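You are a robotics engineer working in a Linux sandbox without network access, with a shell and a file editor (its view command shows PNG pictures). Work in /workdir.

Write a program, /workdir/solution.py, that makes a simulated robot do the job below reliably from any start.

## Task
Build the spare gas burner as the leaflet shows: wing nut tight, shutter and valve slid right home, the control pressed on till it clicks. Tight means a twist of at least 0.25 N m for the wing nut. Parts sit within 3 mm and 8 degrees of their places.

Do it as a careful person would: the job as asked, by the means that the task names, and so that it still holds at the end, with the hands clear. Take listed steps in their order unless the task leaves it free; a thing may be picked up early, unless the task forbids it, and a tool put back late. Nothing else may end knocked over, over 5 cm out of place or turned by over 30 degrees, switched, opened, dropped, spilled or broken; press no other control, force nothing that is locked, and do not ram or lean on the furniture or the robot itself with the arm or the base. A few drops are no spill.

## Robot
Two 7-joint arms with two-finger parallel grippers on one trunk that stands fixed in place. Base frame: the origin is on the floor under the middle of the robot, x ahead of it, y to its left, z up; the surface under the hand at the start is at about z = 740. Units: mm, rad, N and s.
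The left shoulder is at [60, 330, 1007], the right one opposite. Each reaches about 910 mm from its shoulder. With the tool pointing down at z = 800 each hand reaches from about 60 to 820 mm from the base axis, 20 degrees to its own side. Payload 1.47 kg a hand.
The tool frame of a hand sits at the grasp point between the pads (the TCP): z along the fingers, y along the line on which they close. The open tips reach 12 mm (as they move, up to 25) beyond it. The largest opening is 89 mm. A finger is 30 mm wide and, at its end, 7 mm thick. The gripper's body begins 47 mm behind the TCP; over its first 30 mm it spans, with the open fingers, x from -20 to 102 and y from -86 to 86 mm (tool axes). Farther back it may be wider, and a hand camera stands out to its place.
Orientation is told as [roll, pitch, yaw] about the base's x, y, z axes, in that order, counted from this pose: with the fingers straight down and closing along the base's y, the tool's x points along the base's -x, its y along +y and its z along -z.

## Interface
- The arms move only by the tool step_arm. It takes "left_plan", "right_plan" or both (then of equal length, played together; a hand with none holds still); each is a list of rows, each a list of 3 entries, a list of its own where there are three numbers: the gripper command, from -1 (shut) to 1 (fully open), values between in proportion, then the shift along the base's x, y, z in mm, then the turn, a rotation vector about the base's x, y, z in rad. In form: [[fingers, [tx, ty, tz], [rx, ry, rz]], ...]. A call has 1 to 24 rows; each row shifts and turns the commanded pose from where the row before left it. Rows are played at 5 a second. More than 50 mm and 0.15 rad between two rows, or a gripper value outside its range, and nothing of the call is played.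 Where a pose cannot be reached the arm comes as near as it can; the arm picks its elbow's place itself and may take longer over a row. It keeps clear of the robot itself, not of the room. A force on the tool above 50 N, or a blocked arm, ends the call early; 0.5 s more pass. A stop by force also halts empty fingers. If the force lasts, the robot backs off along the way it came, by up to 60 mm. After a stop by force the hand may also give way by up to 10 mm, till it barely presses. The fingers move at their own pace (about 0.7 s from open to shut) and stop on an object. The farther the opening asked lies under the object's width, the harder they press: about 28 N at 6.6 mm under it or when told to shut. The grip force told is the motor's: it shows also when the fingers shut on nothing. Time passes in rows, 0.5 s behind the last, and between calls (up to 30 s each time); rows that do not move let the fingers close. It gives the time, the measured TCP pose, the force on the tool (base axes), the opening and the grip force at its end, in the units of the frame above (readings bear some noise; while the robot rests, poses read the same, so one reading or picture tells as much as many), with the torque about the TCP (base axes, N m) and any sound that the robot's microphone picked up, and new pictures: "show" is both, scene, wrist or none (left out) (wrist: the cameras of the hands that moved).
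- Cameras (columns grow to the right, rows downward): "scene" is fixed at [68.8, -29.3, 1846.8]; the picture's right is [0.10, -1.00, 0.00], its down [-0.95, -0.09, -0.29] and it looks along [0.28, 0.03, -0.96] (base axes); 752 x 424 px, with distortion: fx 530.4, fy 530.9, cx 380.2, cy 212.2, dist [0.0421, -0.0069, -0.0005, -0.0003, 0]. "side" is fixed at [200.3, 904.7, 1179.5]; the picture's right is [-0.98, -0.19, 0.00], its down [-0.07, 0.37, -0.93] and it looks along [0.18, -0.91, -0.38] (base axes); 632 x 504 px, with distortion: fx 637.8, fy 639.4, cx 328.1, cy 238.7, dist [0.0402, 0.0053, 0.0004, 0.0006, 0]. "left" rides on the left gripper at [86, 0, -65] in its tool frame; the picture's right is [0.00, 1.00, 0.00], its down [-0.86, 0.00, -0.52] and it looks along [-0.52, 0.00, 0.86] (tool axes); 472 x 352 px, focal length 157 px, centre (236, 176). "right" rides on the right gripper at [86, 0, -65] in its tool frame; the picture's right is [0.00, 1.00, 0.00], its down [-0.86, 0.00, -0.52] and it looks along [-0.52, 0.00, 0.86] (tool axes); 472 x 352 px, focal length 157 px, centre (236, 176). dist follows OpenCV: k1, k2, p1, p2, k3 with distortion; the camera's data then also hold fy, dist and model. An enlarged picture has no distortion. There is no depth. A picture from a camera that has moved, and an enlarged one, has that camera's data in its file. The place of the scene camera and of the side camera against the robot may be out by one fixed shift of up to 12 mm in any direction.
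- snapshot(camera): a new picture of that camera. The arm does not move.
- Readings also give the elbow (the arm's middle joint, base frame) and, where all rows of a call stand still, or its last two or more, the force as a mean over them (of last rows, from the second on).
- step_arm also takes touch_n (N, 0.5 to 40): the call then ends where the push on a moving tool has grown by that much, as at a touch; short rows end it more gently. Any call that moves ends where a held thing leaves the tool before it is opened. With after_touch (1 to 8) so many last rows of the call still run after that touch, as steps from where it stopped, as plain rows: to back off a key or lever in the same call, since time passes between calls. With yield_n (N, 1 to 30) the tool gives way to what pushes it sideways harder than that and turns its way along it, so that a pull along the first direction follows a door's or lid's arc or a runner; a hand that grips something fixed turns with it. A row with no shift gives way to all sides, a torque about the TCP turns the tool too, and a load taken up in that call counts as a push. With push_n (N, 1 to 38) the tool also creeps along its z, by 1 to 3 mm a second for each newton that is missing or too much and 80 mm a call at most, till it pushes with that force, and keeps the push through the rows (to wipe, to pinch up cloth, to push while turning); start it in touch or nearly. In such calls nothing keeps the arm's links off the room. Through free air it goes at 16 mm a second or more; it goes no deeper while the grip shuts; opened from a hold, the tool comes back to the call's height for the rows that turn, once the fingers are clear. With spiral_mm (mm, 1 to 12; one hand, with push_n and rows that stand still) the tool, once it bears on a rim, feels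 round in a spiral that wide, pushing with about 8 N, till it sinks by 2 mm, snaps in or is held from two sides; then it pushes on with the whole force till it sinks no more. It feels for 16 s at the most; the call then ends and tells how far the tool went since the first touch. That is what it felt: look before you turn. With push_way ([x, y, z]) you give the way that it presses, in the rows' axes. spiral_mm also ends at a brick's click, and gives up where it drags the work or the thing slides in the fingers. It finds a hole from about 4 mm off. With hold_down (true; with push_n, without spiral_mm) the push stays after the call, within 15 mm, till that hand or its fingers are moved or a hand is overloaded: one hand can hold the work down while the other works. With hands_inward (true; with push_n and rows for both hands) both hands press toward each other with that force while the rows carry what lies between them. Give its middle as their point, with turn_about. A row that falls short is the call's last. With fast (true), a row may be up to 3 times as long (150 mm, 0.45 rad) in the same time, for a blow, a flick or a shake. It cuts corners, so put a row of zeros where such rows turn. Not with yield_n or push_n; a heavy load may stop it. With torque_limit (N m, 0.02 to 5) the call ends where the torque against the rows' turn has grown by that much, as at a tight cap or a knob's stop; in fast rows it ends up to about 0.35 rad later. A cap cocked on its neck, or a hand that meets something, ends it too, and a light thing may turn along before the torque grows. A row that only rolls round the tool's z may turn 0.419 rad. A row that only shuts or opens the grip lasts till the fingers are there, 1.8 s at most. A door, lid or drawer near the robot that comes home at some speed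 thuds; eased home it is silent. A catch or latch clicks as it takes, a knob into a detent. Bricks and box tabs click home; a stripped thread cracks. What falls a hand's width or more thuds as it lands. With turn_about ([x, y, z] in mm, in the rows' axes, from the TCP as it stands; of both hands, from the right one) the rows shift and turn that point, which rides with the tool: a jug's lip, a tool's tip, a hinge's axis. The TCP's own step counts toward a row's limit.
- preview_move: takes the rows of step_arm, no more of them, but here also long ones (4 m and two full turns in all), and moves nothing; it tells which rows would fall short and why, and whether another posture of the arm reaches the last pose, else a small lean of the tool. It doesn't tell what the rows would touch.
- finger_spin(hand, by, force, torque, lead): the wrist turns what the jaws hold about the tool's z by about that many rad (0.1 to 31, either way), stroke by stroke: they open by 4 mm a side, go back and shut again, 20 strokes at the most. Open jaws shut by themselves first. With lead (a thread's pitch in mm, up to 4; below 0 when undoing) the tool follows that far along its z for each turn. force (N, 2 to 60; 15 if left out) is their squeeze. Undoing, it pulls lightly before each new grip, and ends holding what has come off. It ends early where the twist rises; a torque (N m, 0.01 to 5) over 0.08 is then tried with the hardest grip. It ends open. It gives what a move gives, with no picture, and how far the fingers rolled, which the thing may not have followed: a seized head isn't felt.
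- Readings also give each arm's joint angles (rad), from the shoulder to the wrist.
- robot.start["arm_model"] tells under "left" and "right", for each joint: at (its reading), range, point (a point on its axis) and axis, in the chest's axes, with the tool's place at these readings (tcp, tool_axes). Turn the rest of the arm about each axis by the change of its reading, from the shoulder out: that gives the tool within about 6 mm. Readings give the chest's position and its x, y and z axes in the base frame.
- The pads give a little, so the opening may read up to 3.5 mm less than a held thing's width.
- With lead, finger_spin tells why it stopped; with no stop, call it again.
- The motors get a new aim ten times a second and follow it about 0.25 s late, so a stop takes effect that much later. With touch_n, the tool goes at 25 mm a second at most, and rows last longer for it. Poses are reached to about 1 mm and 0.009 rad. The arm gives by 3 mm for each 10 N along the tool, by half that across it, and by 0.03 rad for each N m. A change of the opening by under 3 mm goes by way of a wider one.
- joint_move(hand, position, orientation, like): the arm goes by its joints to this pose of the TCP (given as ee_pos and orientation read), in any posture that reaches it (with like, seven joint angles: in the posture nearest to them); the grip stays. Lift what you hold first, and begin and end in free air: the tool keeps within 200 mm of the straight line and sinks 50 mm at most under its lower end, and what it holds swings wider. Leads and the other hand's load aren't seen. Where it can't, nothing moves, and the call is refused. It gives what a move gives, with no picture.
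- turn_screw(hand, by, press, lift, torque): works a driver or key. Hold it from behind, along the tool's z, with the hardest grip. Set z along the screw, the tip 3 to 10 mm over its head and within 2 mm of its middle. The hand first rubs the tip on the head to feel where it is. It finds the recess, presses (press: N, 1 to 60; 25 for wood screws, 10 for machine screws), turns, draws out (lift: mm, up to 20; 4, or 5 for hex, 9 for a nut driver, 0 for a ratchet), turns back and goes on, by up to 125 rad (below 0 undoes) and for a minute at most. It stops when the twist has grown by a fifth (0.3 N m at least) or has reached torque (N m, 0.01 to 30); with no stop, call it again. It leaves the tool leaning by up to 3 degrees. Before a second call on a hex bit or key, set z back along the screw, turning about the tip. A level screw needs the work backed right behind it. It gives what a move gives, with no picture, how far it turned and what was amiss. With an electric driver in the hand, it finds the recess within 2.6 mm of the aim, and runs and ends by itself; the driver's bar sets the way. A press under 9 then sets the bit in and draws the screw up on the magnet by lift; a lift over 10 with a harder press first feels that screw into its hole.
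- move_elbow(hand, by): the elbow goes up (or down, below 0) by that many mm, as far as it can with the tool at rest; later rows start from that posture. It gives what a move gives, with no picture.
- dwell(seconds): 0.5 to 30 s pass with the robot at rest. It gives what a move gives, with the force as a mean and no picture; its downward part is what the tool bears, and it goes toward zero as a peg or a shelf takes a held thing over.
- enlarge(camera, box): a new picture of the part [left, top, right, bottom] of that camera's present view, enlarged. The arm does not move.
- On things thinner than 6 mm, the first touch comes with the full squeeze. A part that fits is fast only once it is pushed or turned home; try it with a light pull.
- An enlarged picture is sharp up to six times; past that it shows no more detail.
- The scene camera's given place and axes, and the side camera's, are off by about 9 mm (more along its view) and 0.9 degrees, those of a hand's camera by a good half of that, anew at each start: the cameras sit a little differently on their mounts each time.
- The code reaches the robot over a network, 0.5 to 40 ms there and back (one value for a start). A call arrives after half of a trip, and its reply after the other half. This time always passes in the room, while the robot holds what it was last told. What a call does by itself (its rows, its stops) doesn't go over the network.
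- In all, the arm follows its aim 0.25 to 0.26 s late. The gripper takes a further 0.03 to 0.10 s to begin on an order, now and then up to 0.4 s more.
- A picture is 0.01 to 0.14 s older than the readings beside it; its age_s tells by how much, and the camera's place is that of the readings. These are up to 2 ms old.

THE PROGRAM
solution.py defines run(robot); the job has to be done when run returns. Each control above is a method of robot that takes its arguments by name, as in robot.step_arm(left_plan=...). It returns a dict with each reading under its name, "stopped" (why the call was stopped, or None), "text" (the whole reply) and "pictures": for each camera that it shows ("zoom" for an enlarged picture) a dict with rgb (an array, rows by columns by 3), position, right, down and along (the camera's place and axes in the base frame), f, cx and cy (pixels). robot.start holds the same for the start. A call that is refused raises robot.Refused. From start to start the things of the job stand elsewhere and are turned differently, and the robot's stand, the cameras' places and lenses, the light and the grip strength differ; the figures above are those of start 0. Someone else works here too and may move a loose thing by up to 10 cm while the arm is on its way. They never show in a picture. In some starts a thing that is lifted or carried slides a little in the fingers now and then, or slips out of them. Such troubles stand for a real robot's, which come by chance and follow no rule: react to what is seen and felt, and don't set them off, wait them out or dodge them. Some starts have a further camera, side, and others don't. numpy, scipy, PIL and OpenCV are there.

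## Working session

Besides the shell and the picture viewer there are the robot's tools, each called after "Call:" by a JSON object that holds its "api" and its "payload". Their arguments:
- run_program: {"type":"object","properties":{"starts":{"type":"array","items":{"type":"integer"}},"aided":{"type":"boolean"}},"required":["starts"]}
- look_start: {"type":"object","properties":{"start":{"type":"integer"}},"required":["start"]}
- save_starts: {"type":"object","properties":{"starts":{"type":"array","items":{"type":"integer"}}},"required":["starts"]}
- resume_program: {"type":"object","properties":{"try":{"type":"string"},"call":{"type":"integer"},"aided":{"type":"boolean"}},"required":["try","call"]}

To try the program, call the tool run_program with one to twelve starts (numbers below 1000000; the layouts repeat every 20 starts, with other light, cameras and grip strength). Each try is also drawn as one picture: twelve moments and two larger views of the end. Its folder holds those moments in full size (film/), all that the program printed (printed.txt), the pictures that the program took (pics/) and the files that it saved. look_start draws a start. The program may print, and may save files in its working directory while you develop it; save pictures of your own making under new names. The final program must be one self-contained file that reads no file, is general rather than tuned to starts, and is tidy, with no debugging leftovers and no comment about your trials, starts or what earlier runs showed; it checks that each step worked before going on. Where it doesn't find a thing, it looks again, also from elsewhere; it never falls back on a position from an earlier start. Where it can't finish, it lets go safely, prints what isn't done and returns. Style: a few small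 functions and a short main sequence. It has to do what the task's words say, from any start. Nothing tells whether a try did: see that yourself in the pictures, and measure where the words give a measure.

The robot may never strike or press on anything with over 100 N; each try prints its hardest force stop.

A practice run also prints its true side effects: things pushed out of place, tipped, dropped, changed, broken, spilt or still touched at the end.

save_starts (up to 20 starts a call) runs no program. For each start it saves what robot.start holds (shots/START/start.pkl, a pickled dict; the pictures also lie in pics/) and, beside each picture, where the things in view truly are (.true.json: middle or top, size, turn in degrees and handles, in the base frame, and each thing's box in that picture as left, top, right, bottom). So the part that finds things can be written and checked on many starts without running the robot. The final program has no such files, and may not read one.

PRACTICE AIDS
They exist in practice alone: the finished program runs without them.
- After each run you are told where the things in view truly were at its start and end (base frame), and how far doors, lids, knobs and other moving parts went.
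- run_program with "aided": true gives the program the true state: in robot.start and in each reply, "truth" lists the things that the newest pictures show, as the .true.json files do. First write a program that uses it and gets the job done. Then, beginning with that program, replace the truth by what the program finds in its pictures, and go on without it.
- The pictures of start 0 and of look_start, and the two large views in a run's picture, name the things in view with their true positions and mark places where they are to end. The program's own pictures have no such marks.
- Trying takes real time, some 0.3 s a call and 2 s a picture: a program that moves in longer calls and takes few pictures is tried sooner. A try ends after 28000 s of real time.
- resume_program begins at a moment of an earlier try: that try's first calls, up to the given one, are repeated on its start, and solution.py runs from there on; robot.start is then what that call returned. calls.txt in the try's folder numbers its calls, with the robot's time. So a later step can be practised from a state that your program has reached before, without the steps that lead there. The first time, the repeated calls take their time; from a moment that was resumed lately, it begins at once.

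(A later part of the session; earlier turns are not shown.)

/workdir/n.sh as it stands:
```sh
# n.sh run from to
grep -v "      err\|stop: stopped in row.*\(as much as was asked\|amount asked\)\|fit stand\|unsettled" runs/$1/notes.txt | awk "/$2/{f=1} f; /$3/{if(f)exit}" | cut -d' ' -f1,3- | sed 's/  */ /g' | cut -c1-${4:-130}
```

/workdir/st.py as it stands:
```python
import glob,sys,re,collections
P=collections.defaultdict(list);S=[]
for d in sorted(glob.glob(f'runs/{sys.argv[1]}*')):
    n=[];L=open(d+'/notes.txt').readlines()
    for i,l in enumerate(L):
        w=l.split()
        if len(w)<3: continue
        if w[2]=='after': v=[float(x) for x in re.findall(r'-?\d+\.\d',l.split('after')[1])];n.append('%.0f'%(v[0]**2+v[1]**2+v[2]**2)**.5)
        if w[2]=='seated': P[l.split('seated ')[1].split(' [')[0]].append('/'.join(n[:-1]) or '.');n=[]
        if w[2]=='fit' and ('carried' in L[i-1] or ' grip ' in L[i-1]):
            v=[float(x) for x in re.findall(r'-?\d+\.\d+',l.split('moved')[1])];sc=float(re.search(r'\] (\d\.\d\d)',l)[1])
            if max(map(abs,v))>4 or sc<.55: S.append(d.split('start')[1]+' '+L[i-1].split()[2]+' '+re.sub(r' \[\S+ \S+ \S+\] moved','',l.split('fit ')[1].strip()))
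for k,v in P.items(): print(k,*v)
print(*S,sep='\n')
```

```bash
cd /workdir; sh n.sh 022_start156 "plan pot support 2" "seated" | tail -7; sh n.sh 022_start156 "plan pot support 4" "seated" | tail -6; for s in 145 152 157; do echo == $s; sh n.sh 022_start$s "TESTDROP control" "SETBACK control it d" 140| grep -v "fit \(shut\|hold\|leaf\|wing\)" | head -24; done
```

```text
1252 carried 63.90 [0.9 0.0 -0.8] [0.243, 0.215, -0.044, 1.902, 0.009, 1.025, -0.564] -0.56
1253 fit pot support 2 [203] 0.92 [589.4 245.1 825.5] moved [-0.5 0.8 0.1 | 0.8 0.5 -0.2]
1261 after [-0.1 0.1 -0.1 | -0.0 -0.1 -0.1] [0.5 0.9 0.3] True
1262 fit pot support 2 [205] 0.86 [590.5 243.1 782.1] moved [-0.0 -0.0 -0.0 | -0.0 0.0 0.0]
1262 fit pot support 2 [205] 0.89 [591.1 241.7 781.9] moved [0.7 -1.4 -0.2 | -1.1 -0.6 0.5]
1267 fit pot support 2 [206, 208] 0.79 [593.3 239.4 781.4] moved [2.9 -3.7 -0.7 | -1.6 -3.3 0.8]
1267 seated pot support 2 [3.7 1.7 -1.1] 3.68
1473 fit pot support 4 [242] 0.91 [435.5 83.0 826.2] moved [-1.5 0.4 -0.2 | 0.6 1.3 0.3]
1481 after [-0.8 1.1 -0.0 | 0.1 0.0 0.0] [-0.5 0.5 0.4] True
1482 fit pot support 4 [244] 0.87 [437.7 79.7 782.0] moved [-0.0 0.0 -0.0 | 0.0 0.0 -0.0]
1482 fit pot support 4 [244] 0.75 [441.4 77.5 781.6] moved [3.8 -2.2 -0.4 | -1.8 -2.9 -0.8]
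1487 fit pot support 4 [245, 247] 0.69 [441.2 77.6 781.4] moved [3.5 -2.1 -0.6 | -2.9 -1.8 -0.2]
1487 seated pot support 4 [2.2 3.6 -1.0] 3.48
== 145
1401 TESTDROP control [364.7 -174.3 835.5] [([304.0, -219.0, 749.0], -101.0, 0)]
1401 TROUBLE test drop
1401 control: test drop
1401 SETBACK control test drop
1419 locate control 0.89 0.93 [303.8 -219.0 746.6] [0.0 -0.0 -1.0] 223
1419 plan control left 0 60.00 0.16 0.00 stand
1419 plan control left 2 2.94 3.98 13.98 None
1429 fit control [227] 0.96 [304.8 -218.2 755.6] moved [0.7 0.6 -0.0 | 0.0 -0.0 6.9]
1440 grip 31.20 [-0.7 -0.2 0.4] [0.398, 0.761, 0.572, 1.927, 1.145, 0.599, -2.325] -2.20
1445 carried 31.20 [0.9 0.0 0.2] [1.016, 0.768, -0.157, 1.738, -0.766, -0.017, -2.217] -2.55
1446 fit control [228] 0.97 [480.3 -251.7 771.9] moved [2.4 -3.0 -0.6 | -2.0 -1.2 1.1]
1449 after [-1.2 0.6 -0.2 | 0.1 -0.2 0.1] [-0.5 0.0 1.2] True
1450 fit control [229] 0.99 [479.8 -249.2 755.8] moved [-0.0 -0.0 0.0 | -0.0 -0.0 -0.0]
1450 fit control [229] 0.99 [480.3 -249.8 755.8] moved [0.5 -0.6 -0.0 | 2.8 2.6 0.5]
1454 fit control [230, 231] 0.96 [479.6 -247.8 756.4] moved [-0.2 1.4 0.6 | 0.6 0.7 -1.5]
1506 fit control [236, 237] 0.58 [477.7 -246.3 756.4] moved [-1.8 1.6 0.0 | -0.0 -0.0 -0.6]
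1506 locate shutter 0.70 0.96 [728.7 205.5 756.7] [0.9 0.2 -0.3] 232
1506 plan control left 0 60.00 0.16 0.00 stand
1506 plan control right 1 2.96 1.63 5.41 None
1510 fit control [238] 0.54 [478.0 -246.2 756.4] moved [0.2 0.0 -0.0 | 0.0 0.0 0.2]
1518 grip 31.50 [0.1 0.3 0.5] [-0.55, 0.859, 0.508, 1.662, 0.216, 1.422, -2.485] -2.61
1523 carried 31.50 [-0.1 -0.2 -0.4] [0.024, 0.702, 0.216, 1.606, -0.148, 1.513, 0.038] -0.05
1524 fit control [239] 0.62 [487.3 -253.2 760.0] moved [2.6 1.3 1.7 | 0.6 2.3 -0.3]
1525 fit control [240] 0.92 [489.4 -255.5 776.1] moved [4.6 -1.0 17.9 | -3.5 3.0 -0.6]
== 152
850 TESTDROP control [351.4 -303.3 817.9] [([306.0, -362.0, 749.0], -64.0, 0)]
850 TROUBLE test drop
850 control: test drop
850 SETBACK control test drop
868 locate control 0.88 0.91 [306.2 -361.9 746.2] [0.0 -0.0 -1.0] 130
868 plan control left 0 60.00 0.56 0.00 stand
868 plan control right 2 5.51 1.65 13.69 None
874 fit control [134] 0.94 [306.2 -362.5 755.2] moved [-0.3 -0.9 -0.0 | 0.0 -0.0 -12.7]
880 grip 31.30 [0.5 -0.6 0.2] [-0.623, 0.079, -0.161, 2.8, 0.998, 1.002, -2.831] -2.65
884 carried 31.30 [0.8 -0.4 -0.3] [-0.506, 0.145, 0.855, 2.599, -1.452, 0.7, -0.738] -1.03
885 fit control [135] 0.97 [464.6 -281.9 773.8] moved [1.8 -2.1 -0.2 | -0.2 0.3 -2.7]
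889 after [-0.7 -0.5 -0.8 | -0.3 -0.2 -0.0] [0.0 -0.2 0.5] True
890 fit control [136] 0.99 [464.3 -278.1 756.3] moved [0.0 0.0 -0.0 | 0.0 0.0 0.0]
890 fit control [136] 0.99 [464.7 -278.3 756.3] moved [0.4 -0.3 -0.0 | 0.6 0.7 -0.6]
894 fit control [137, 138] 0.95 [465.7 -276.7 756.0] moved [1.3 1.4 -0.3 | -0.3 -0.3 3.2]
950 fit control [143, 144] 0.64 [462.1 -274.9 756.0] moved [-3.5 1.8 0.0 | -0.0 -0.0 2.2]
950 plan control left 0 60.00 0.56 0.00 stand
950 plan control right 1 3.58 1.68 5.00 None
954 fit control [145] 0.66 [463.0 -273.6 756.0] moved [0.9 1.3 0.0 | -0.0 -0.0 -2.4]
958 grip 31.50 [-0.1 -0.6 -0.3] [-0.569, 0.838, 0.496, 1.67, 0.152, 1.464, -2.557] -2.69
963 carried 31.50 [-0.4 0.0 -0.8] [-1.251, -0.403, 1.911, 2.539, 1.564, 0.944, 0.73] 1.04
964 fit control [146] 0.67 [321.3 -3.7 755.4] moved [1.0 -3.9 -1.0 | -3.5 -2.9 0.8]
967 after [-0.3 -0.2 -1.5 | -0.0 -0.5 -0.0] [0.3 0.1 1.3] True
968 fit control [147] 0.41 [320.3 0.2 741.5] moved [0.0 -0.0 0.0 | -0.0 -0.0 0.0]
== 157
1317 TESTDROP control [466.9 -249.2 825.9] [([437.0, -309.0, 749.0], 16.0, 0)]
1317 TROUBLE test drop
1317 control: test drop
1317 SETBACK control test drop
1336 locate control 0.76 0.90 [436.7 -309.6 746.1] [0.1 -0.1 -1.0] 203
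1336 plan control left 0 60.00 0.23 0.00 stand
1336 plan control right 2 2.85 1.64 13.82 None
1342 fit control [207] 0.88 [437.1 -309.3 755.0] moved [-0.1 -0.5 -0.0 | 0.0 -0.0 -7.4]
1352 grip 30.40 [-0.4 0.5 0.0] [0.009, 0.183, -0.318, 2.627, 1.468, 0.843, -2.651] -2.41
1356 carried 30.40 [-0.2 0.3 0.1] [0.529, 0.405, -0.049, 2.11, -0.644, 1.068, -0.651] -0.76
1357 fit control [208] 0.98 [483.7 -248.7 776.2] moved [-0.2 -2.6 0.6 | -0.4 -1.5 2.2]
1367 after [-0.1 -0.4 -1.5 | 0.3 -0.1 0.2] [0.2 -0.3 1.8] True
1368 fit control [209] 0.96 [485.1 -245.5 757.1] moved [0.0 0.0 -0.0 | 0.0 -0.0 0.0]
1368 fit control [209] 0.98 [485.1 -245.7 757.0] moved [0.0 -0.2 -0.0 | 0.9 -0.8 -0.0]
1372 fit control [210, 211] 0.96 [485.0 -244.1 756.3] moved [-0.1 1.4 -0.8 | 0.7 -0.8 -1.9]
1428 fit control [216, 217] 0.60 [485.4 -241.9 756.3] moved [0.4 2.2 0.0 | -0.0 0.0 -0.4]
1428 plan control left 0 60.00 0.23 0.00 stand
1428 plan control right 1 2.78 1.63 5.44 None
1432 fit control [218] 0.53 [485.5 -241.8 756.3] moved [0.1 0.1 -0.0 | 0.0 0.0 0.8]
1438 grip 30.60 [-0.5 0.6 0.0] [-0.517, 0.475, 0.283, 2.244, 0.974, 0.981, -2.585] -2.47
1442 carried 30.60 [0.2 0.2 -0.2] [0.106, 0.696, 0.119, 1.602, -0.103, 1.511, 0.0] -0.06
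1443 fit control [219] 0.76 [491.7 -251.3 758.9] moved [6.5 3.5 0.8 | 3.8 -3.9 0.3]
1446 after [0.5 -1.2 -3.5 | 0.2 0.1 0.0] [-0.1 0.0 -0.5] True
1447 fit control [220] 0.77 [484.5 -253.8 743.5] moved [0.0 -0.0 -0.0 | -0.0 0.0 -0.0]
```

```bash
cd /workdir && cat runs/0{0,1}*/printed.txt runs/021*/printed.txt 2>/dev/null | grep "slipped\|slid\|left the tool" | cut -d: -f1 | sed 's/ [1-4]$//' | sort | uniq -c; python st.py 021 | tail -n +14 | cut -c1-100 | head -30; sh n.sh 022_start143 "TESTDROP wing" "SETBACK wing nut the" 140| grep -v " fit \(shut\|hold\|leaf\|valve\|cont\)" | head; grep -m2 -B2 "SETBACK wing nut the" runs/022_start143/notes.txt | cut -c1-150;  grep "locate pot\|TESTDROP pot\|plan pot support 1\|fit pot support 1" runs/022_start149/notes.txt | head -24 | cut -d' ' -f1,3- | cut -c1-140
```

```text
      2 casting
      2 control
      2 drip pan
      7 pot support
      2 valve
      1 wind shield
114 carried wind shield [63] 0.93 [-1.7 2.1 -6.3 | 1.3 1.3 -0.7]
114 carried valve [81] 0.45 [-1.2 -0.9 0.0 | 0.0 3.0 0.9]
115 carried pot support 1 [133] 0.92 [-5.0 -2.2 -1.1 | -0.8 2.6 -0.3]
125 carried pot support 3 [118] 0.65 [-0.8 -2.4 -5.8 | -4.6 1.3 -2.2]
130 carried drip pan [15] 0.90 [0.1 -0.6 -6.9 | -1.9 -1.6 2.5]
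130 carried wing nut [43] 0.84 [0.0 -1.3 0.0 | -0.4 0.3 6.7]
137 carried valve [76] 0.78 [-0.3 -0.5 -6.1 | 0.0 0.3 -0.3]
138 carried wind shield [67] 0.89 [0.8 2.9 -6.2 | 1.9 0.1 -0.9]
258 TESTDROP wing nut [513.4 -105.4 867.0] [([462.0, -154.0, 747.0], -142.0, 126)]
258 TROUBLE test drop
258 wing nut: test drop
258 SETBACK wing nut test drop
276 locate wing nut 0.57 0.41 [461.7 -153.6 747.2] [0.1 0.9 -0.5] 44
276 plan wing nut left 0 60.00 0.67 0.00 stand
276 plan wing nut right 3 32.95 1.28 14.50 None
281 fit wing nut [48] 0.65 [466.6 -159.9 751.6] moved [-0.2 0.2 0.0 | -0.0 -0.0 6.1]
282 SETBACK wing nut the right hand met something
281 379.3   fit wing nut [48] 0.65 [466.6 -159.9 751.6] moved [-0.2 0.2 0.0 | -0.0 -0.0 6.1]
282 381.2    stop: stopped in row 2 (right hand): the force on the tool changed by as much as was asked; the commanded pose now l
282 381.2 SETBACK wing nut the right hand met something
--
488 608.7   fit wing nut [75] 0.60 [467.0 -161.0 751.9] moved [0.5 -0.8 -0.0 | -0.0 -0.0 1.2]
489 610.6    stop: stopped in row 2 (right hand): the force on the tool changed by as much as was asked; the commanded pose now l
489 610.6 SETBACK wing nut the right hand met something
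1382 plan pot support 1 left 5 0.03 0.10 0.00 stand
1386   fit pot support 1 [223] 0.91 [312.5 303.2 748.0] moved [0.3 -1.1 0.0 | 0.0 0.0 -0.1]
1404 TESTDROP pot support 1 [445.8 180.9 954.2] [([403.0, 241.0, 747.0], -129.0, 57)]
1422 locate pot support 1 0.70 0.34 [430.6 177.1 903.0] [-0.0 -0.1 1.0] 224
1422 plan pot support 1 left 6 0.05 0.34 0.00 stand
1426   fit pot support 1 [228] 0.15 [429.8 147.4 856.5] moved [3.0 -4.7 -0.0 | 0.0 0.0 5.2]
1442 locate pot support 1 0.67 0.55 [415.4 214.2 771.2] [-0.0 0.8 0.5] 229
1494   fit pot support 1 [234, 235] 0.51 [369.8 198.1 746.1] moved [-1.2 -2.0 -0.0 | -0.0 0.0 -0.6]
1494 plan pot support 1 left 1 0.71 0.36 0.00 stand
1502   fit pot support 1 [239] 0.32 [371.4 201.3 746.1] moved [1.7 3.2 0.0 | 0.0 -0.0 -0.2]
1519 locate pot support 1 0.70 0.52 [416.0 214.9 771.1] [0.0 0.8 0.5] 240
1519 plan pot support 1 left 3 0.25 0.89 0.00 stand
1524   fit pot support 1 [244] 0.59 [369.0 204.0 746.4] moved [-2.4 3.4 0.0 | 0.0 -0.0 -3.4]
1554 locate pot support 1 0.64 0.53 [434.7 196.6 771.2] [-0.0 0.8 0.5] 245
1554 plan pot support 1 left 9 0.77 0.67 0.00 stand
1558   fit pot support 1 [249] 0.54 [388.5 183.2 746.2] moved [-1.2 -1.1 -0.0 | 0.0 0.0 -0.3]
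1586 locate pot support 1 0.65 0.41 [462.4 194.1 763.3] [0.0 -1.0 0.2] 250
1639   fit pot support 1 [255, 256] 0.22 [472.0 237.2 755.0] moved [-2.3 -7.8 -0.0 | 0.0 -0.0 -4.2]
1639 locate pot support 1 0.73 0.33 [696.8 -100.5 746.0] [0.0 -1.0 -0.0] 254
1695 locate pot support 1 0.75 0.29 [699.9 -102.0 746.0] [-0.0 -1.0 0.0] 260
1751 locate pot support 1 0.69 0.36 [699.9 -110.1 746.0] [-0.0 -1.0 0.0] 266
1767 locate pot support 1 0.66 0.27 [693.5 -109.5 744.8] [0.4 0.9 -0.3] 272
1826 locate pot support 1 0.71 0.41 [711.8 -130.3 746.0] [0.0 1.0 -0.0] 276
1842 locate pot support 1 0.65 0.31 [741.1 -98.9 755.1] [0.1 1.0 -0.1] 282
```

```bash
cd /workdir && wc -l src/* dev_log.py dev_run.py && cat b.sh && cat dev_log.py dev_run.py
```

```text
  154 src/a_geom.py
  141 src/b_parts.py
  224 src/c_vision.py
  193 src/d_arm.py
  145 src/e_scene.py
   88 src/f_plan.py
  334 src/g_job.py
   44 dev_log.py
   40 dev_run.py
 1363 total
# b.sh [last [run first]]
cd /workdir; cat src/*.py dev_log.py dev_run.py > solution.py
python - "$@" <<'P'
import sys,pickle
a=sys.argv[1:];r=None
if len(a)>1: c,r=pickle.load(open(f'runs/{a[1]}/states.pkl','rb'))[int(a[2])];print('resume at call',c)
import os;open('solution.py','a').write(f'DROPS={os.environ.get("DROPS","[]")};SPAN={os.environ.get("SPAN","(0,.3)")};LAST={a[0] if a else 99}\nRESUME={r!r}\n')
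P
python -c "import solution"


import pickle, time, traceback
CUR=[''];LOG=[];NOTES=[];TXT=[];ROBOT=[]
_vi=View.__init__
def _vinit(self,picture,arm):
    _vi(self,picture,arm)
    p=dict(picture);p['rgb']=cv2.imencode('.png',np.asarray(p['rgb']))[1]
    self.no=len(LOG);LOG.append(dict(picture=p,name=arm.name,pose=arm.pose,opening=arm.opening,mount=arm.mount,bracket=arm.bracket))
View.__init__=_vinit
np.set_printoptions(legacy='1.25',suppress=True,linewidth=170,precision=3)
def _f(x):
    if isinstance(x,np.ndarray) and x.shape==(6,): return '[%.1f %.1f %.1f | %.1f %.1f %.1f]'%(*x[:3],*np.degrees(x[3:]))
    if isinstance(x,np.ndarray) and x.shape==(3,): return '[%.1f %.1f %.1f]'%tuple(x)
    if isinstance(x,float): return '%.2f'%x
    return str(x)
CALLS=[0,0];T0=time.time()
def note(*a):
    if a[0]=='fit':
        _,name,pose,score,views,old=a;NOTES.append((name,pose,score,[v.no for v in views],old))
        a=('  fit',name,[v.no for v in views],float(score),pose[:3,3],'moved',step_between(old,pose))
    TXT.append(f'{CALLS[0]} {CALLS[1]:.1f} '+' '.join(map(_f,a)))
class Spy:
    def __init__(s,r): s.r=r;s.truth={}
    def __getattr__(s,k):
        v=getattr(s.r,k)
        if k in('start','Refused'): return v
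        def call(**kw):
            CALLS[0]+=1;out=v(**kw)
            if 'truth' in out: s.truth=out['truth']
            snd=[l for l in out.get('text','').split('\n') if 'sound' in l.lower() or 'heard' in l.lower()]
            if snd: note('   SOUND',snd)
            if 'time' in out: CALLS[1]=out['time']
            if out.get('stopped'):
                note('   stop:',out['stopped'][:110])
                if 'left the tool' in out['stopped']:
                    h='left' if 'left hand' in out['stopped'] else 'right'
                    CALLS[0]+=2;s.r.dwell(seconds=1.5);o=s.r.snapshot(camera=h);cv2.imwrite(f'drop{CALLS[0]}.png',o['pictures'][h]['rgb'][:,:,::-1])
                    note('DROP at',out[h+'_ee_pos'],out[h+'_width'],o[h+'_width'] if h+'_width' in o else '',[(t['name'],t['centre'],t['tilt']) for t in o.get('truth',[]) if CUR[0].rstrip(' 1234') in t['name']])
            return out
        return call
def dump():
    pickle.dump(LOG,open('log.pkl','wb'));pickle.dump(NOTES,open('notes.pkl','wb'));open('notes.txt','w').write('\n'.join(TXT)+'\n')
    print('calls',CALLS[0],'real',round(time.time()-T0),'cpu',round(time.process_time()))
def tr_note(robot,tag,cam):
    note(tag,[(t['centre'],t['yaw'],t['tilt']) for t in robot.snapshot(camera=cam).get('truth',[]) if t['name'].endswith(CUR[0].rstrip(' 1234')) and t['centre'][2] not in(793,827)])
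def run(robot):
    robot=Spy(robot);S={};rng=np.random.default_rng(int(np.asarray(robot.start['pictures']['scene']['rgb']).sum()) if not RESUME else 0)
    todrop=set(DROPS);mv=Arm.move
    def move(arm,*goals,**o):
        if CUR[0] in todrop and arm.holding and len(goals)>3:
            todrop.discard(CUR[0]);k=int(rng.uniform(*SPAN)*len(goals))+1
            steps=[step_between(a,b) for leg in itertools.pairwise([arm.pose,*goals[:k+2]]) for a,b in itertools.pairwise(arm.path(*leg))]
            if len(steps)>6: arm.play(steps[:-6]);steps=steps[-6:]
            g=min(2*(arm.opening+12)/OPEN-1,1)
            arm.readings.update(robot.step_arm(**{arm.name+'_plan':[[g if i>=len(steps)-3 else -1,s[:3].tolist(),s[3:].tolist()] for i,s in enumerate(steps)]}))
            arm.play([STILL]*4,arm.opening);arm.asked=0;arm.readings[arm.name+'_width']=1.0
            tr_note(robot,'TESTDROP '+CUR[0]+' '+_f(arm.pose[:3,3]),arm.name);raise Setback('test drop')
        return mv(arm,*goals,**o)
    Arm.move=move
    try:
        work=Fitter(robot);first=0;sc=work.scene
        if RESUME:
            first,sc.poses,sc.riders,mounts=pickle.loads(RESUME)
            for a,m in zip(work.arms,mounts): a.mount,a.bracket=m;a.asked=a.opening
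        else: work.get_ready()
        for i,step in list(enumerate(STEPS))[first:LAST]:
            S[i]=(CALLS[0],pickle.dumps((i,sc.poses,sc.riders,[(a.mount,a.bracket) for a in work.arms])))
            CUR[0]=step.name
            try: work.mount(step)
            except Setback as e:
                print('FAILED',e);note('FAILED',e)
                if i in (0,1,2,3,7) or not DROPS: break
        for arm in work.arms: work.park(arm)
    except Exception: print(traceback.format_exc()[-300:]);note(traceback.format_exc())
    dump();pickle.dump(S,open('states.pkl','wb'));pickle.dump(STOCK,open('stock.pkl','wb'))
STOCK=[];_ts=Scene.take_stock
def _take(self,views,area=WORK_AREA,wanted=None):
    STOCK.append(pickle.dumps((self.poses,self.riders,self.hints,[v.no for v in views],None if area is WORK_AREA else area,wanted)));_ts(self,views,area,wanted)
Scene.take_stock=_take
_print=print
def print(*a):
    if 'tightened' in str(a) or 'click' in str(a) or 'test drop' in str(a): note(*a)
    else: _print(*a)
```

```bash
cd /workdir && cat src/a_geom.py src/b_parts.py
```

```text
"""Builds the gas burner of the leaflet.

Every part is described by a small 3-D model whose edges are fitted to the pictures of the hand cameras:
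on the bench, in the fingers and at its place. Poses are 4 x 4 matrices, lengths are mm, angles rad.
"""
import contextlib
import functools
import itertools
from collections import namedtuple

import cv2
import numpy as np
from scipy.ndimage import maximum_filter1d
from scipy.optimize import least_squares
from scipy.spatial.distance import cdist
from scipy.spatial.transform import Rotation

PI = np.pi
BENCH = 740.0


# ---------------------------------------------------------------- poses

def shift(x=0.0, y=0.0, z=0.0):
    pose = np.eye(4)
    pose[:3, 3] = x, y, z
    return pose


def turn(x=0.0, y=0.0, z=0.0):
    pose = np.eye(4)
    pose[:3, :3] = cv2.Rodrigues(np.array([x, y, z], float))[0]
    return pose


def inverse(pose):
    return np.linalg.inv(pose)


def carry(pose, points):
    return np.asarray(points, float) @ pose[:3, :3].T + pose[:3, 3]


def nudged(pose, step):
    """The pose shifted by step[:3] and turned about its own origin by step[3:], both in base axes."""
    moved = turn(*step[3:6]) @ pose
    moved[:3, 3] = pose[:3, 3] + step[:3]
    return moved


def step_between(start, goal):
    rotation = Rotation.from_matrix(goal[:3, :3] @ start[:3, :3].T)
    return np.r_[goal[:3, 3] - start[:3, 3], rotation.as_rotvec()]


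def heading(pose):
    return np.arctan2(pose[1, 0], pose[0, 0])


def spun_like(pose, other):
    """The pose turned about its own z to be most like the other."""
    return pose @ turn(z=heading(inverse(pose) @ other))


def apart(one, other):
    """How far two poses differ, a turn of 0.02 rad counting as 1 mm."""
    return length(step_between(one, other) * (1, 1, 1, 50, 50, 50))


def length(vectors):
    return np.linalg.norm(vectors, axis=-1)


def unit(vectors):
    return vectors / (length(vectors)[..., None] + 1e-12)


# ---------------------------------------------------------------- shapes

def lathe(profile, sides=40, pose=np.eye(4)):
    """A solid turned about z from (radius, height) pairs, as a stack of rings."""
    angle = (np.arange(sides) + 0.5) * 2 * PI / sides
    grow = np.sqrt(2) if sides == 4 else 1 + (PI / sides) ** 2 / 3
    return carry(pose, [np.c_[grow * r * np.cos(angle), grow * r * np.sin(angle), np.full(sides, z)]
                        for r, z in profile])


def slab(outline, y0, y1):
    """A solid drawn along y from a convex, anticlockwise outline of (x, z) pairs."""
    outline = np.array(outline, float)
    middle = np.broadcast_to(outline.mean(0), outline.shape)
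    return np.array([np.insert(ring, 1, y, axis=1)
                     for ring, y in ((middle, y1), (outline, y1), (outline, y0), (middle, y0))])


def block(x0, x1, y0, y1, z0, z1):
    return slab([(x0, z0), (x1, z0), (x1, z1), (x0, z1)], y0, y1)


class Shape:
    """Triangles of some solids, and points along their edges with the two faces that meet there."""

    def __init__(self, solids, spacing=2.0):
        triangles, edges = [], []
        for a in solids:
            b, d = np.roll(a, -1, 1), np.roll(a, -1, 0)
            c = np.roll(b, -1, 0)
            normal = unit(np.cross(c - a, d - b))
            triangles += [np.stack(t, 2).reshape(-1, 3, 3) for t in ((a, b, c), (a, c, d))]
            edges += [np.stack((a, end, normal, np.roll(normal, 1, axis)), 2).reshape(-1, 4, 3)
                      for end, axis in ((b, 0), (d, 1))]
        triangles, self.edges = np.concatenate(triangles), np.concatenate(edges)
        normals = np.cross(triangles[:, 1] - triangles[:, 0], triangles[:, 2] - triangles[:, 0])
        real = length(normals) > 1e-6
        self.triangles, self.normals = triangles[real], unit(normals[real])
        self.levels = np.sum(self.normals * self.triangles[:, 0], 1)
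        self.corners = np.unique(self.triangles.reshape(-1, 3), axis=0)
        self.middle = (self.corners.min(0) + self.corners.max(0)) / 2
        self.radius = length(self.corners - self.middle).max()
        bend = np.sum(self.edges[:, 2] * self.edges[:, 3], 1)
        sizes = length(self.edges[:, 1] - self.edges[:, 0]) * (bend < 0.9999)
        ends = np.cumsum(sizes)
        marks = np.arange(spacing / 2, ends[-1], spacing)
        self.edge_of = np.searchsorted(ends, marks)
        self.share = 1 - (ends[self.edge_of] - marks) / sizes[self.edge_of]
        start, end, self.left, self.right = self.edges[self.edge_of].transpose(1, 0, 2)
        self.points, self.tangents = start + (end - start) * self.share[:, None], unit(end - start)
        self.sharp = bend[self.edge_of] < 0.85

    def cast(self, eye, points):
        """For rays from the eye to the points: the first triangle met (or -1), and how far before the point."""
        facing = np.flatnonzero(self.normals @ eye - self.levels > 1e-3)
        if not len(facing) or not len(points):
            return np.full(len(points), -1), np.full(len(points), -np.inf)
        to_weights = np.linalg.inv(self.triangles[facing] - eye).astype(np.float32)
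        rays = (points - eye).astype(np.float32)
        a, b, c = (rays @ np.ascontiguousarray(to_weights[:, :, k].T) for k in range(3))
        nearness = (a + b + c) * (np.minimum(np.minimum(a, b), c) > -1e-5)
        first, best = nearness.argmax(1), nearness.max(1)
        return np.where(best > 0, facing[first], -1), length(rays) * (1 - 1 / np.maximum(best, 1e-6))

    def visible_edges(self, eye):
        """The edge points that show from the eye, and which of them stand against the background."""
        left, right = (np.sum(n * (eye - self.points), 1) > 0 for n in (self.left, self.right))
        chosen = np.flatnonzero((left != right) | (self.sharp & left))
        chosen = chosen[self.cast(eye, self.points[chosen])[1] < 0.7]
        points = self.points[chosen]
        aside = 0.5 * unit(np.cross(self.tangents[chosen], points - eye))
        one, other = self.cast(eye, points + aside)[0], self.cast(eye, points - aside)[0]
        outline = (one < 0) | (other < 0)
        flush = ((np.sum(self.normals[one] * self.normals[other], 1) > 0.95)
                 & (np.abs(self.levels[one] - self.levels[other]) < 0.6))
        shown = outline | ~flush
        return chosen[shown], outline[shown]


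# ---------------------------------------------------------------- the parts

OPEN = 89.0
UPRIGHT, DOWN, ALONG_X = np.eye(4), turn(y=PI), turn(y=PI / 2)
SOCKETS = [turn(z=PI / 4 + k * PI / 2) @ shift(112) for k in range(4)]
HOLDER_SLOTS = [shift(0, y, 8) for y in (66, 22, -22, -66)]


def stand_solids():
    solids = [block(-89.7, 195.2, -21.8, 21.8, 36, 40), block(-21.9, 21.9, -89.7, 89.7, 36, 40),
              lathe([(0, 40), (3.9, 40), (3.9, 113.4), (3, 116.3), (0, 116.3)], 16),
              block(131.5, 135, -12, 12, 40, 47.6)]
    for k, socket in enumerate(SOCKETS):
        solids += [carry(turn(z=k * PI / 2), block(72.8, 89.7, -80, 80, 22.8, 40)),
                   lathe([(0, 3), (10.2, 3), (10.2, 69.4), (7.2, 69.4), (7.2, 40), (0, 40)], 4, socket),
                   lathe([(0, 0), (13.8, 0), (13.8, 3), (0, 3)], 14, socket)]
    for side in (1, -1):
        solids += [block(135.2, 195.2, 14.8 * side - 2.5, 14.8 * side + 2.5, 40, 47),
                   block(91.4, 105.2, 10.8 * side - 2.1, 10.8 * side + 2.1, 40, 49.8)]
    return solids


def shield_solids():
    angle = np.radians(np.r_[np.linspace(13.2, 346.8, 46), 346.81, 360, 373.19])
    low, top = np.r_[np.zeros(46), np.full(3, 45.6)], np.full(49, 60.2)
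    return [np.array([np.c_[r * np.cos(angle), r * np.sin(angle), z]
                      for r, z in ((72.5, low), (75.5, low), (75.5, top), (72.5, top))])]


def holder_solids():
    return [block(-54.5, 15.5, -85, 85, 0, 7)] + [
        lathe([(7, 7), (12.3, 7), (12.3, 40), (7, 40)], 4, shift(0, slot[1, 3])) for slot in HOLDER_SLOTS]


WING = slab([(6.8, 3), (14, 3.3), (19.3, 11.4), (17.5, 18.4), (12.2, 18.6), (6.8, 10.3)], -1.9, 1.9)
SOLIDS = {
    "stand": stand_solids(),
    "drip pan": [lathe([(5, 0), (58.5, 0), (62.4, 13.9), (59.2, 13.9), (56.7, 2.8), (5, 2.8)], 48)],
    "casting": [lathe([(4.9, 13.5), (38, 13.5), (38, 39), (31.9, 39), (31.9, 17), (4.9, 17)]),
                lathe([(0, 36), (10.4, 36), (10.4, 104.4), (14.9, 109.4), (14.9, 113.6), (11.8, 113.6),
                       (11.8, 135.1), (0, 135.1)], 24, shift(z=26.7) @ ALONG_X),
                block(92.7, 104.3, -7.2, 7.2, 0, 17)],
    "flame ring": [lathe([(27.4, 0), (31, 0), (31, 5.8), (40, 5.8), (40, 17.1), (27.4, 17.1)])],
    "cap": [lathe([(4.9, 0), (41.3, 0), (41.3, 3), (14, 4), (14, 13.4), (4.9, 13.4)])],
    "wing nut": [lathe([(4.6, 0), (8.2, 0), (8.2, 10.4), (4.6, 10.4)], 24), WING, carry(turn(z=PI), WING)],
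    "wind shield": shield_solids(),
    "shutter": [lathe([(13.8, -9.9), (16.3, -9.9), (16.3, 9.9), (13.8, 9.9)], 32)],
    "shutter rest": [block(-20, 20, -20, 20, 0, 4), block(-20, 20, 11.5, 20, 4, 9.2), block(-20, 20, -20, -11.5, 4, 9.2)],
    "valve": [block(-15, 15, -11.8, 11.8, 0, 40),
              lathe([(0, 40), (7.8, 40), (7.8, 46.9), (3.45, 46.9), (3.45, 58.1), (2.4, 59), (0, 59)], 20),
              lathe([(0, -31.3), (2.9, -31.3), (5, -29.5), (5, -15), (0, -15)], 16, shift(z=28.2) @ ALONG_X),
              lathe([(0, 15), (6.8, 15), (6.8, 29.7), (0, 29.7)], 16, shift(z=28.2) @ ALONG_X)],
    "control": [lathe([(0, 0), (15.6, 0), (15.6, 12.4), (15.2, 12.4), (15.2, 15.6), (13, 18.1), (0, 18.1)], 32)],
    "pot support": [block(-6, 6, -6, 6, 0, 73), slab([(-57.6, 83.2), (-6, 73), (6, 73), (6, 92.5), (-57.6, 92.5)], -6, 6)],
    "holder": holder_solids(),
    "leaflet": [carry(turn(y=0.6), block(0, 4, y, y + 70, z, z + 80)) for y in range(-210, 210, 70) for z in range(2, 320, 80)],
}
SHUTTER_ON_REST = shift(z=21.4) @ ALONG_X


def tip_reach(opening):
    """How far the finger tips reach beyond the TCP: they swing on links of 55 mm."""
    return np.sqrt(55 ** 2 - (opening / 2 - 9) ** 2) - 30


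def hand_boxes(opening):
    """Pads, knuckles, links, body, camera and wrist as (x0, x1, y0, y1, z0, z1) in the tool frame."""
    tip, half = tip_reach(opening), opening / 2
    finger = [(-15, 15, half, half + 7, tip - 37, tip), (-15, 15, half + 2, half + 18, tip - 50, tip - 31),
              (-18, 18, min(half + 2, 20), max(half + 32, 58), -47, tip - 50)]
    return finger + [(x0, x1, -y1, -y0, z0, z1) for x0, x1, y0, y1, z0, z1 in finger] + [
        (-40, 40, -70, 70, -150, -47), (40, 104, -25, 25, -150, -47), (-60, 60, -60, 60, -310, -150)]


@functools.cache
def hand_corners(opening):
    return np.array([corner for box in hand_boxes(opening) for corner in itertools.product(box[:2], box[2:4], box[4:])])


# A grasp: the tool's pose on the part, the width held, the opening on the way in, and how makeshift it is:
# 0 is the proper grasp, 1 will do, 2 only serves to turn the part over on the bench.
Grasp = namedtuple("Grasp", "tool width opening cost")
Part = namedtuple("Part", "solids shape colours spins grasps attitudes")


def grasps(point, width, yaws=(0, PI), pitches=(0,), lean=0.0, around=(0,), depth=0.0, aside=0.0, cost=0.0):
    """Grasps with the finger tips at that point of a part, or so much beyond and beside it."""
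    return [Grasp(turn(z=place) @ shift(*point) @ turn(y=lean) @ turn(z=yaw) @ turn(y=pitch) @ DOWN
                  @ shift(aside, 0, depth - tip_reach(width)), width, min(width + 14, OPEN), cost)
            for place in around for yaw in yaws for pitch in pitches]


def part(name, colours, spins=(UPRIGHT,), holds=(), lies=(UPRIGHT,)):
    """spins are the turns that leave it looking the same; lies are the ways it can lie, the usual one first."""
    shape = Shape(SOLIDS[name], np.sqrt(Shape(SOLIDS[name]).radius) / 4.5)
    attitudes = [shift(z=BENCH - carry(way, shape.corners)[:, 2].min()) @ way for way in lies]
    return name, Part(SOLIDS[name], shape, colours, spins, holds, attitudes)


ROUND = [turn(z=k * PI / 12) for k in range(24)]
TWO_WAYS = ROUND[::12]
ACROSS, SLANT = (PI / 2, -PI / 2), -0.66
SIDES = [turn(x=angle) for angle in ACROSS]
PARTS = dict([
    part("stand", ["dark"]),
    part("leaflet", ["paper"]),
    part("holder", ["wood", "dark"]),
    part("shutter rest", ["wood", "steel"], TWO_WAYS),
    part("drip pan", ["steel"], ROUND, grasps((57.8, 0, 4.3), 3.6, ACROSS, lean=0.235)),
    part("casting", ["dark"], holds=grasps((57, 0, 17), 20.8)),
    part("flame ring", ["brass"], ROUND, grasps((0, 0, 5.5), 79.6, [0])),
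    part("cap", ["dark"], ROUND, grasps((0, 0, 5.5), 27.2, [0])),
    part("wing nut", ["steel", "dark"], TWO_WAYS, grasps((0, 0, 3), 16.5, [0])
         + grasps((0, 0, 11.4), 38, [PI / 2], [SLANT], depth=1.6, aside=4, cost=2)
         + grasps((0, 0, 11.4), 38, [PI / 2], (2, -2), depth=2.5, cost=2), [UPRIGHT, SIDES[0], turn(x=2.23)]),
    part("wind shield", ["red"], holds=[grasp for side in (1, -1) for grasp in grasps(
        (74, 0, 44), 3.6, [-side * PI / 2], around=side * np.radians([90, 120, 150, 180]))]),
    part("shutter", ["steel"], ROUND + [DOWN @ spin for spin in ROUND], grasps((0, 0, 6), 32.6, [0], ACROSS, depth=8)
         + grasps((0, 0, 5), 32.6, [0], [SLANT + PI / 2], depth=5, aside=2, cost=1), [ALONG_X, UPRIGHT]),
    part("valve", ["brass"], lies=[UPRIGHT, *SIDES, turn(y=0.97), turn(y=-1.0)], holds=grasps((0, 0, 12), 23.8)
         + grasps((0, 0, 28), 23.8, cost=1) + grasps((0, 0, 22), 23.8, pitches=(0.5, -0.5), depth=8, cost=2)
         + grasps((-0.8, 0, 28.2), 61, ACROSS, [SLANT], depth=6, aside=7, cost=2)
         + grasps((-0.8, 0, 28.2), 61, ACROSS, ACROSS, depth=8, cost=2)),
    part("control", ["red", "dark"], ROUND, grasps((0, 0, 3), 31.3, [0])
         + grasps((0, 0, 13), 31, [0], [SLANT], depth=3.4, aside=-1, cost=2)
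         + grasps((0, 0, 5), 31, [0], [SLANT - PI / 2], depth=3.4, aside=2.4, cost=2), [UPRIGHT, ALONG_X, DOWN]),
    part("pot support", ["dark"], lies=SIDES, holds=grasps((-25.8, 0, 88), 63.7, ACROSS, (0, 0.3, -0.3, 0.6, -0.6), depth=10)
         + grasps((-8, 0, 84), 12, [PI], (0, 0.3, -0.3, 0.55), depth=12, cost=1)
         + grasps((-25.8, 0, 87.8), 63.7, ACROSS, [-PI / 4], depth=3.4, aside=11.6, cost=1)
         + grasps((0, 0, 54), 12, ACROSS, ACROSS, depth=4)),
])


def kind(name):
    return PARTS[name.rstrip(" 1234")]


def is_round(name):
    return len(kind(name).spins) >= len(ROUND)
```

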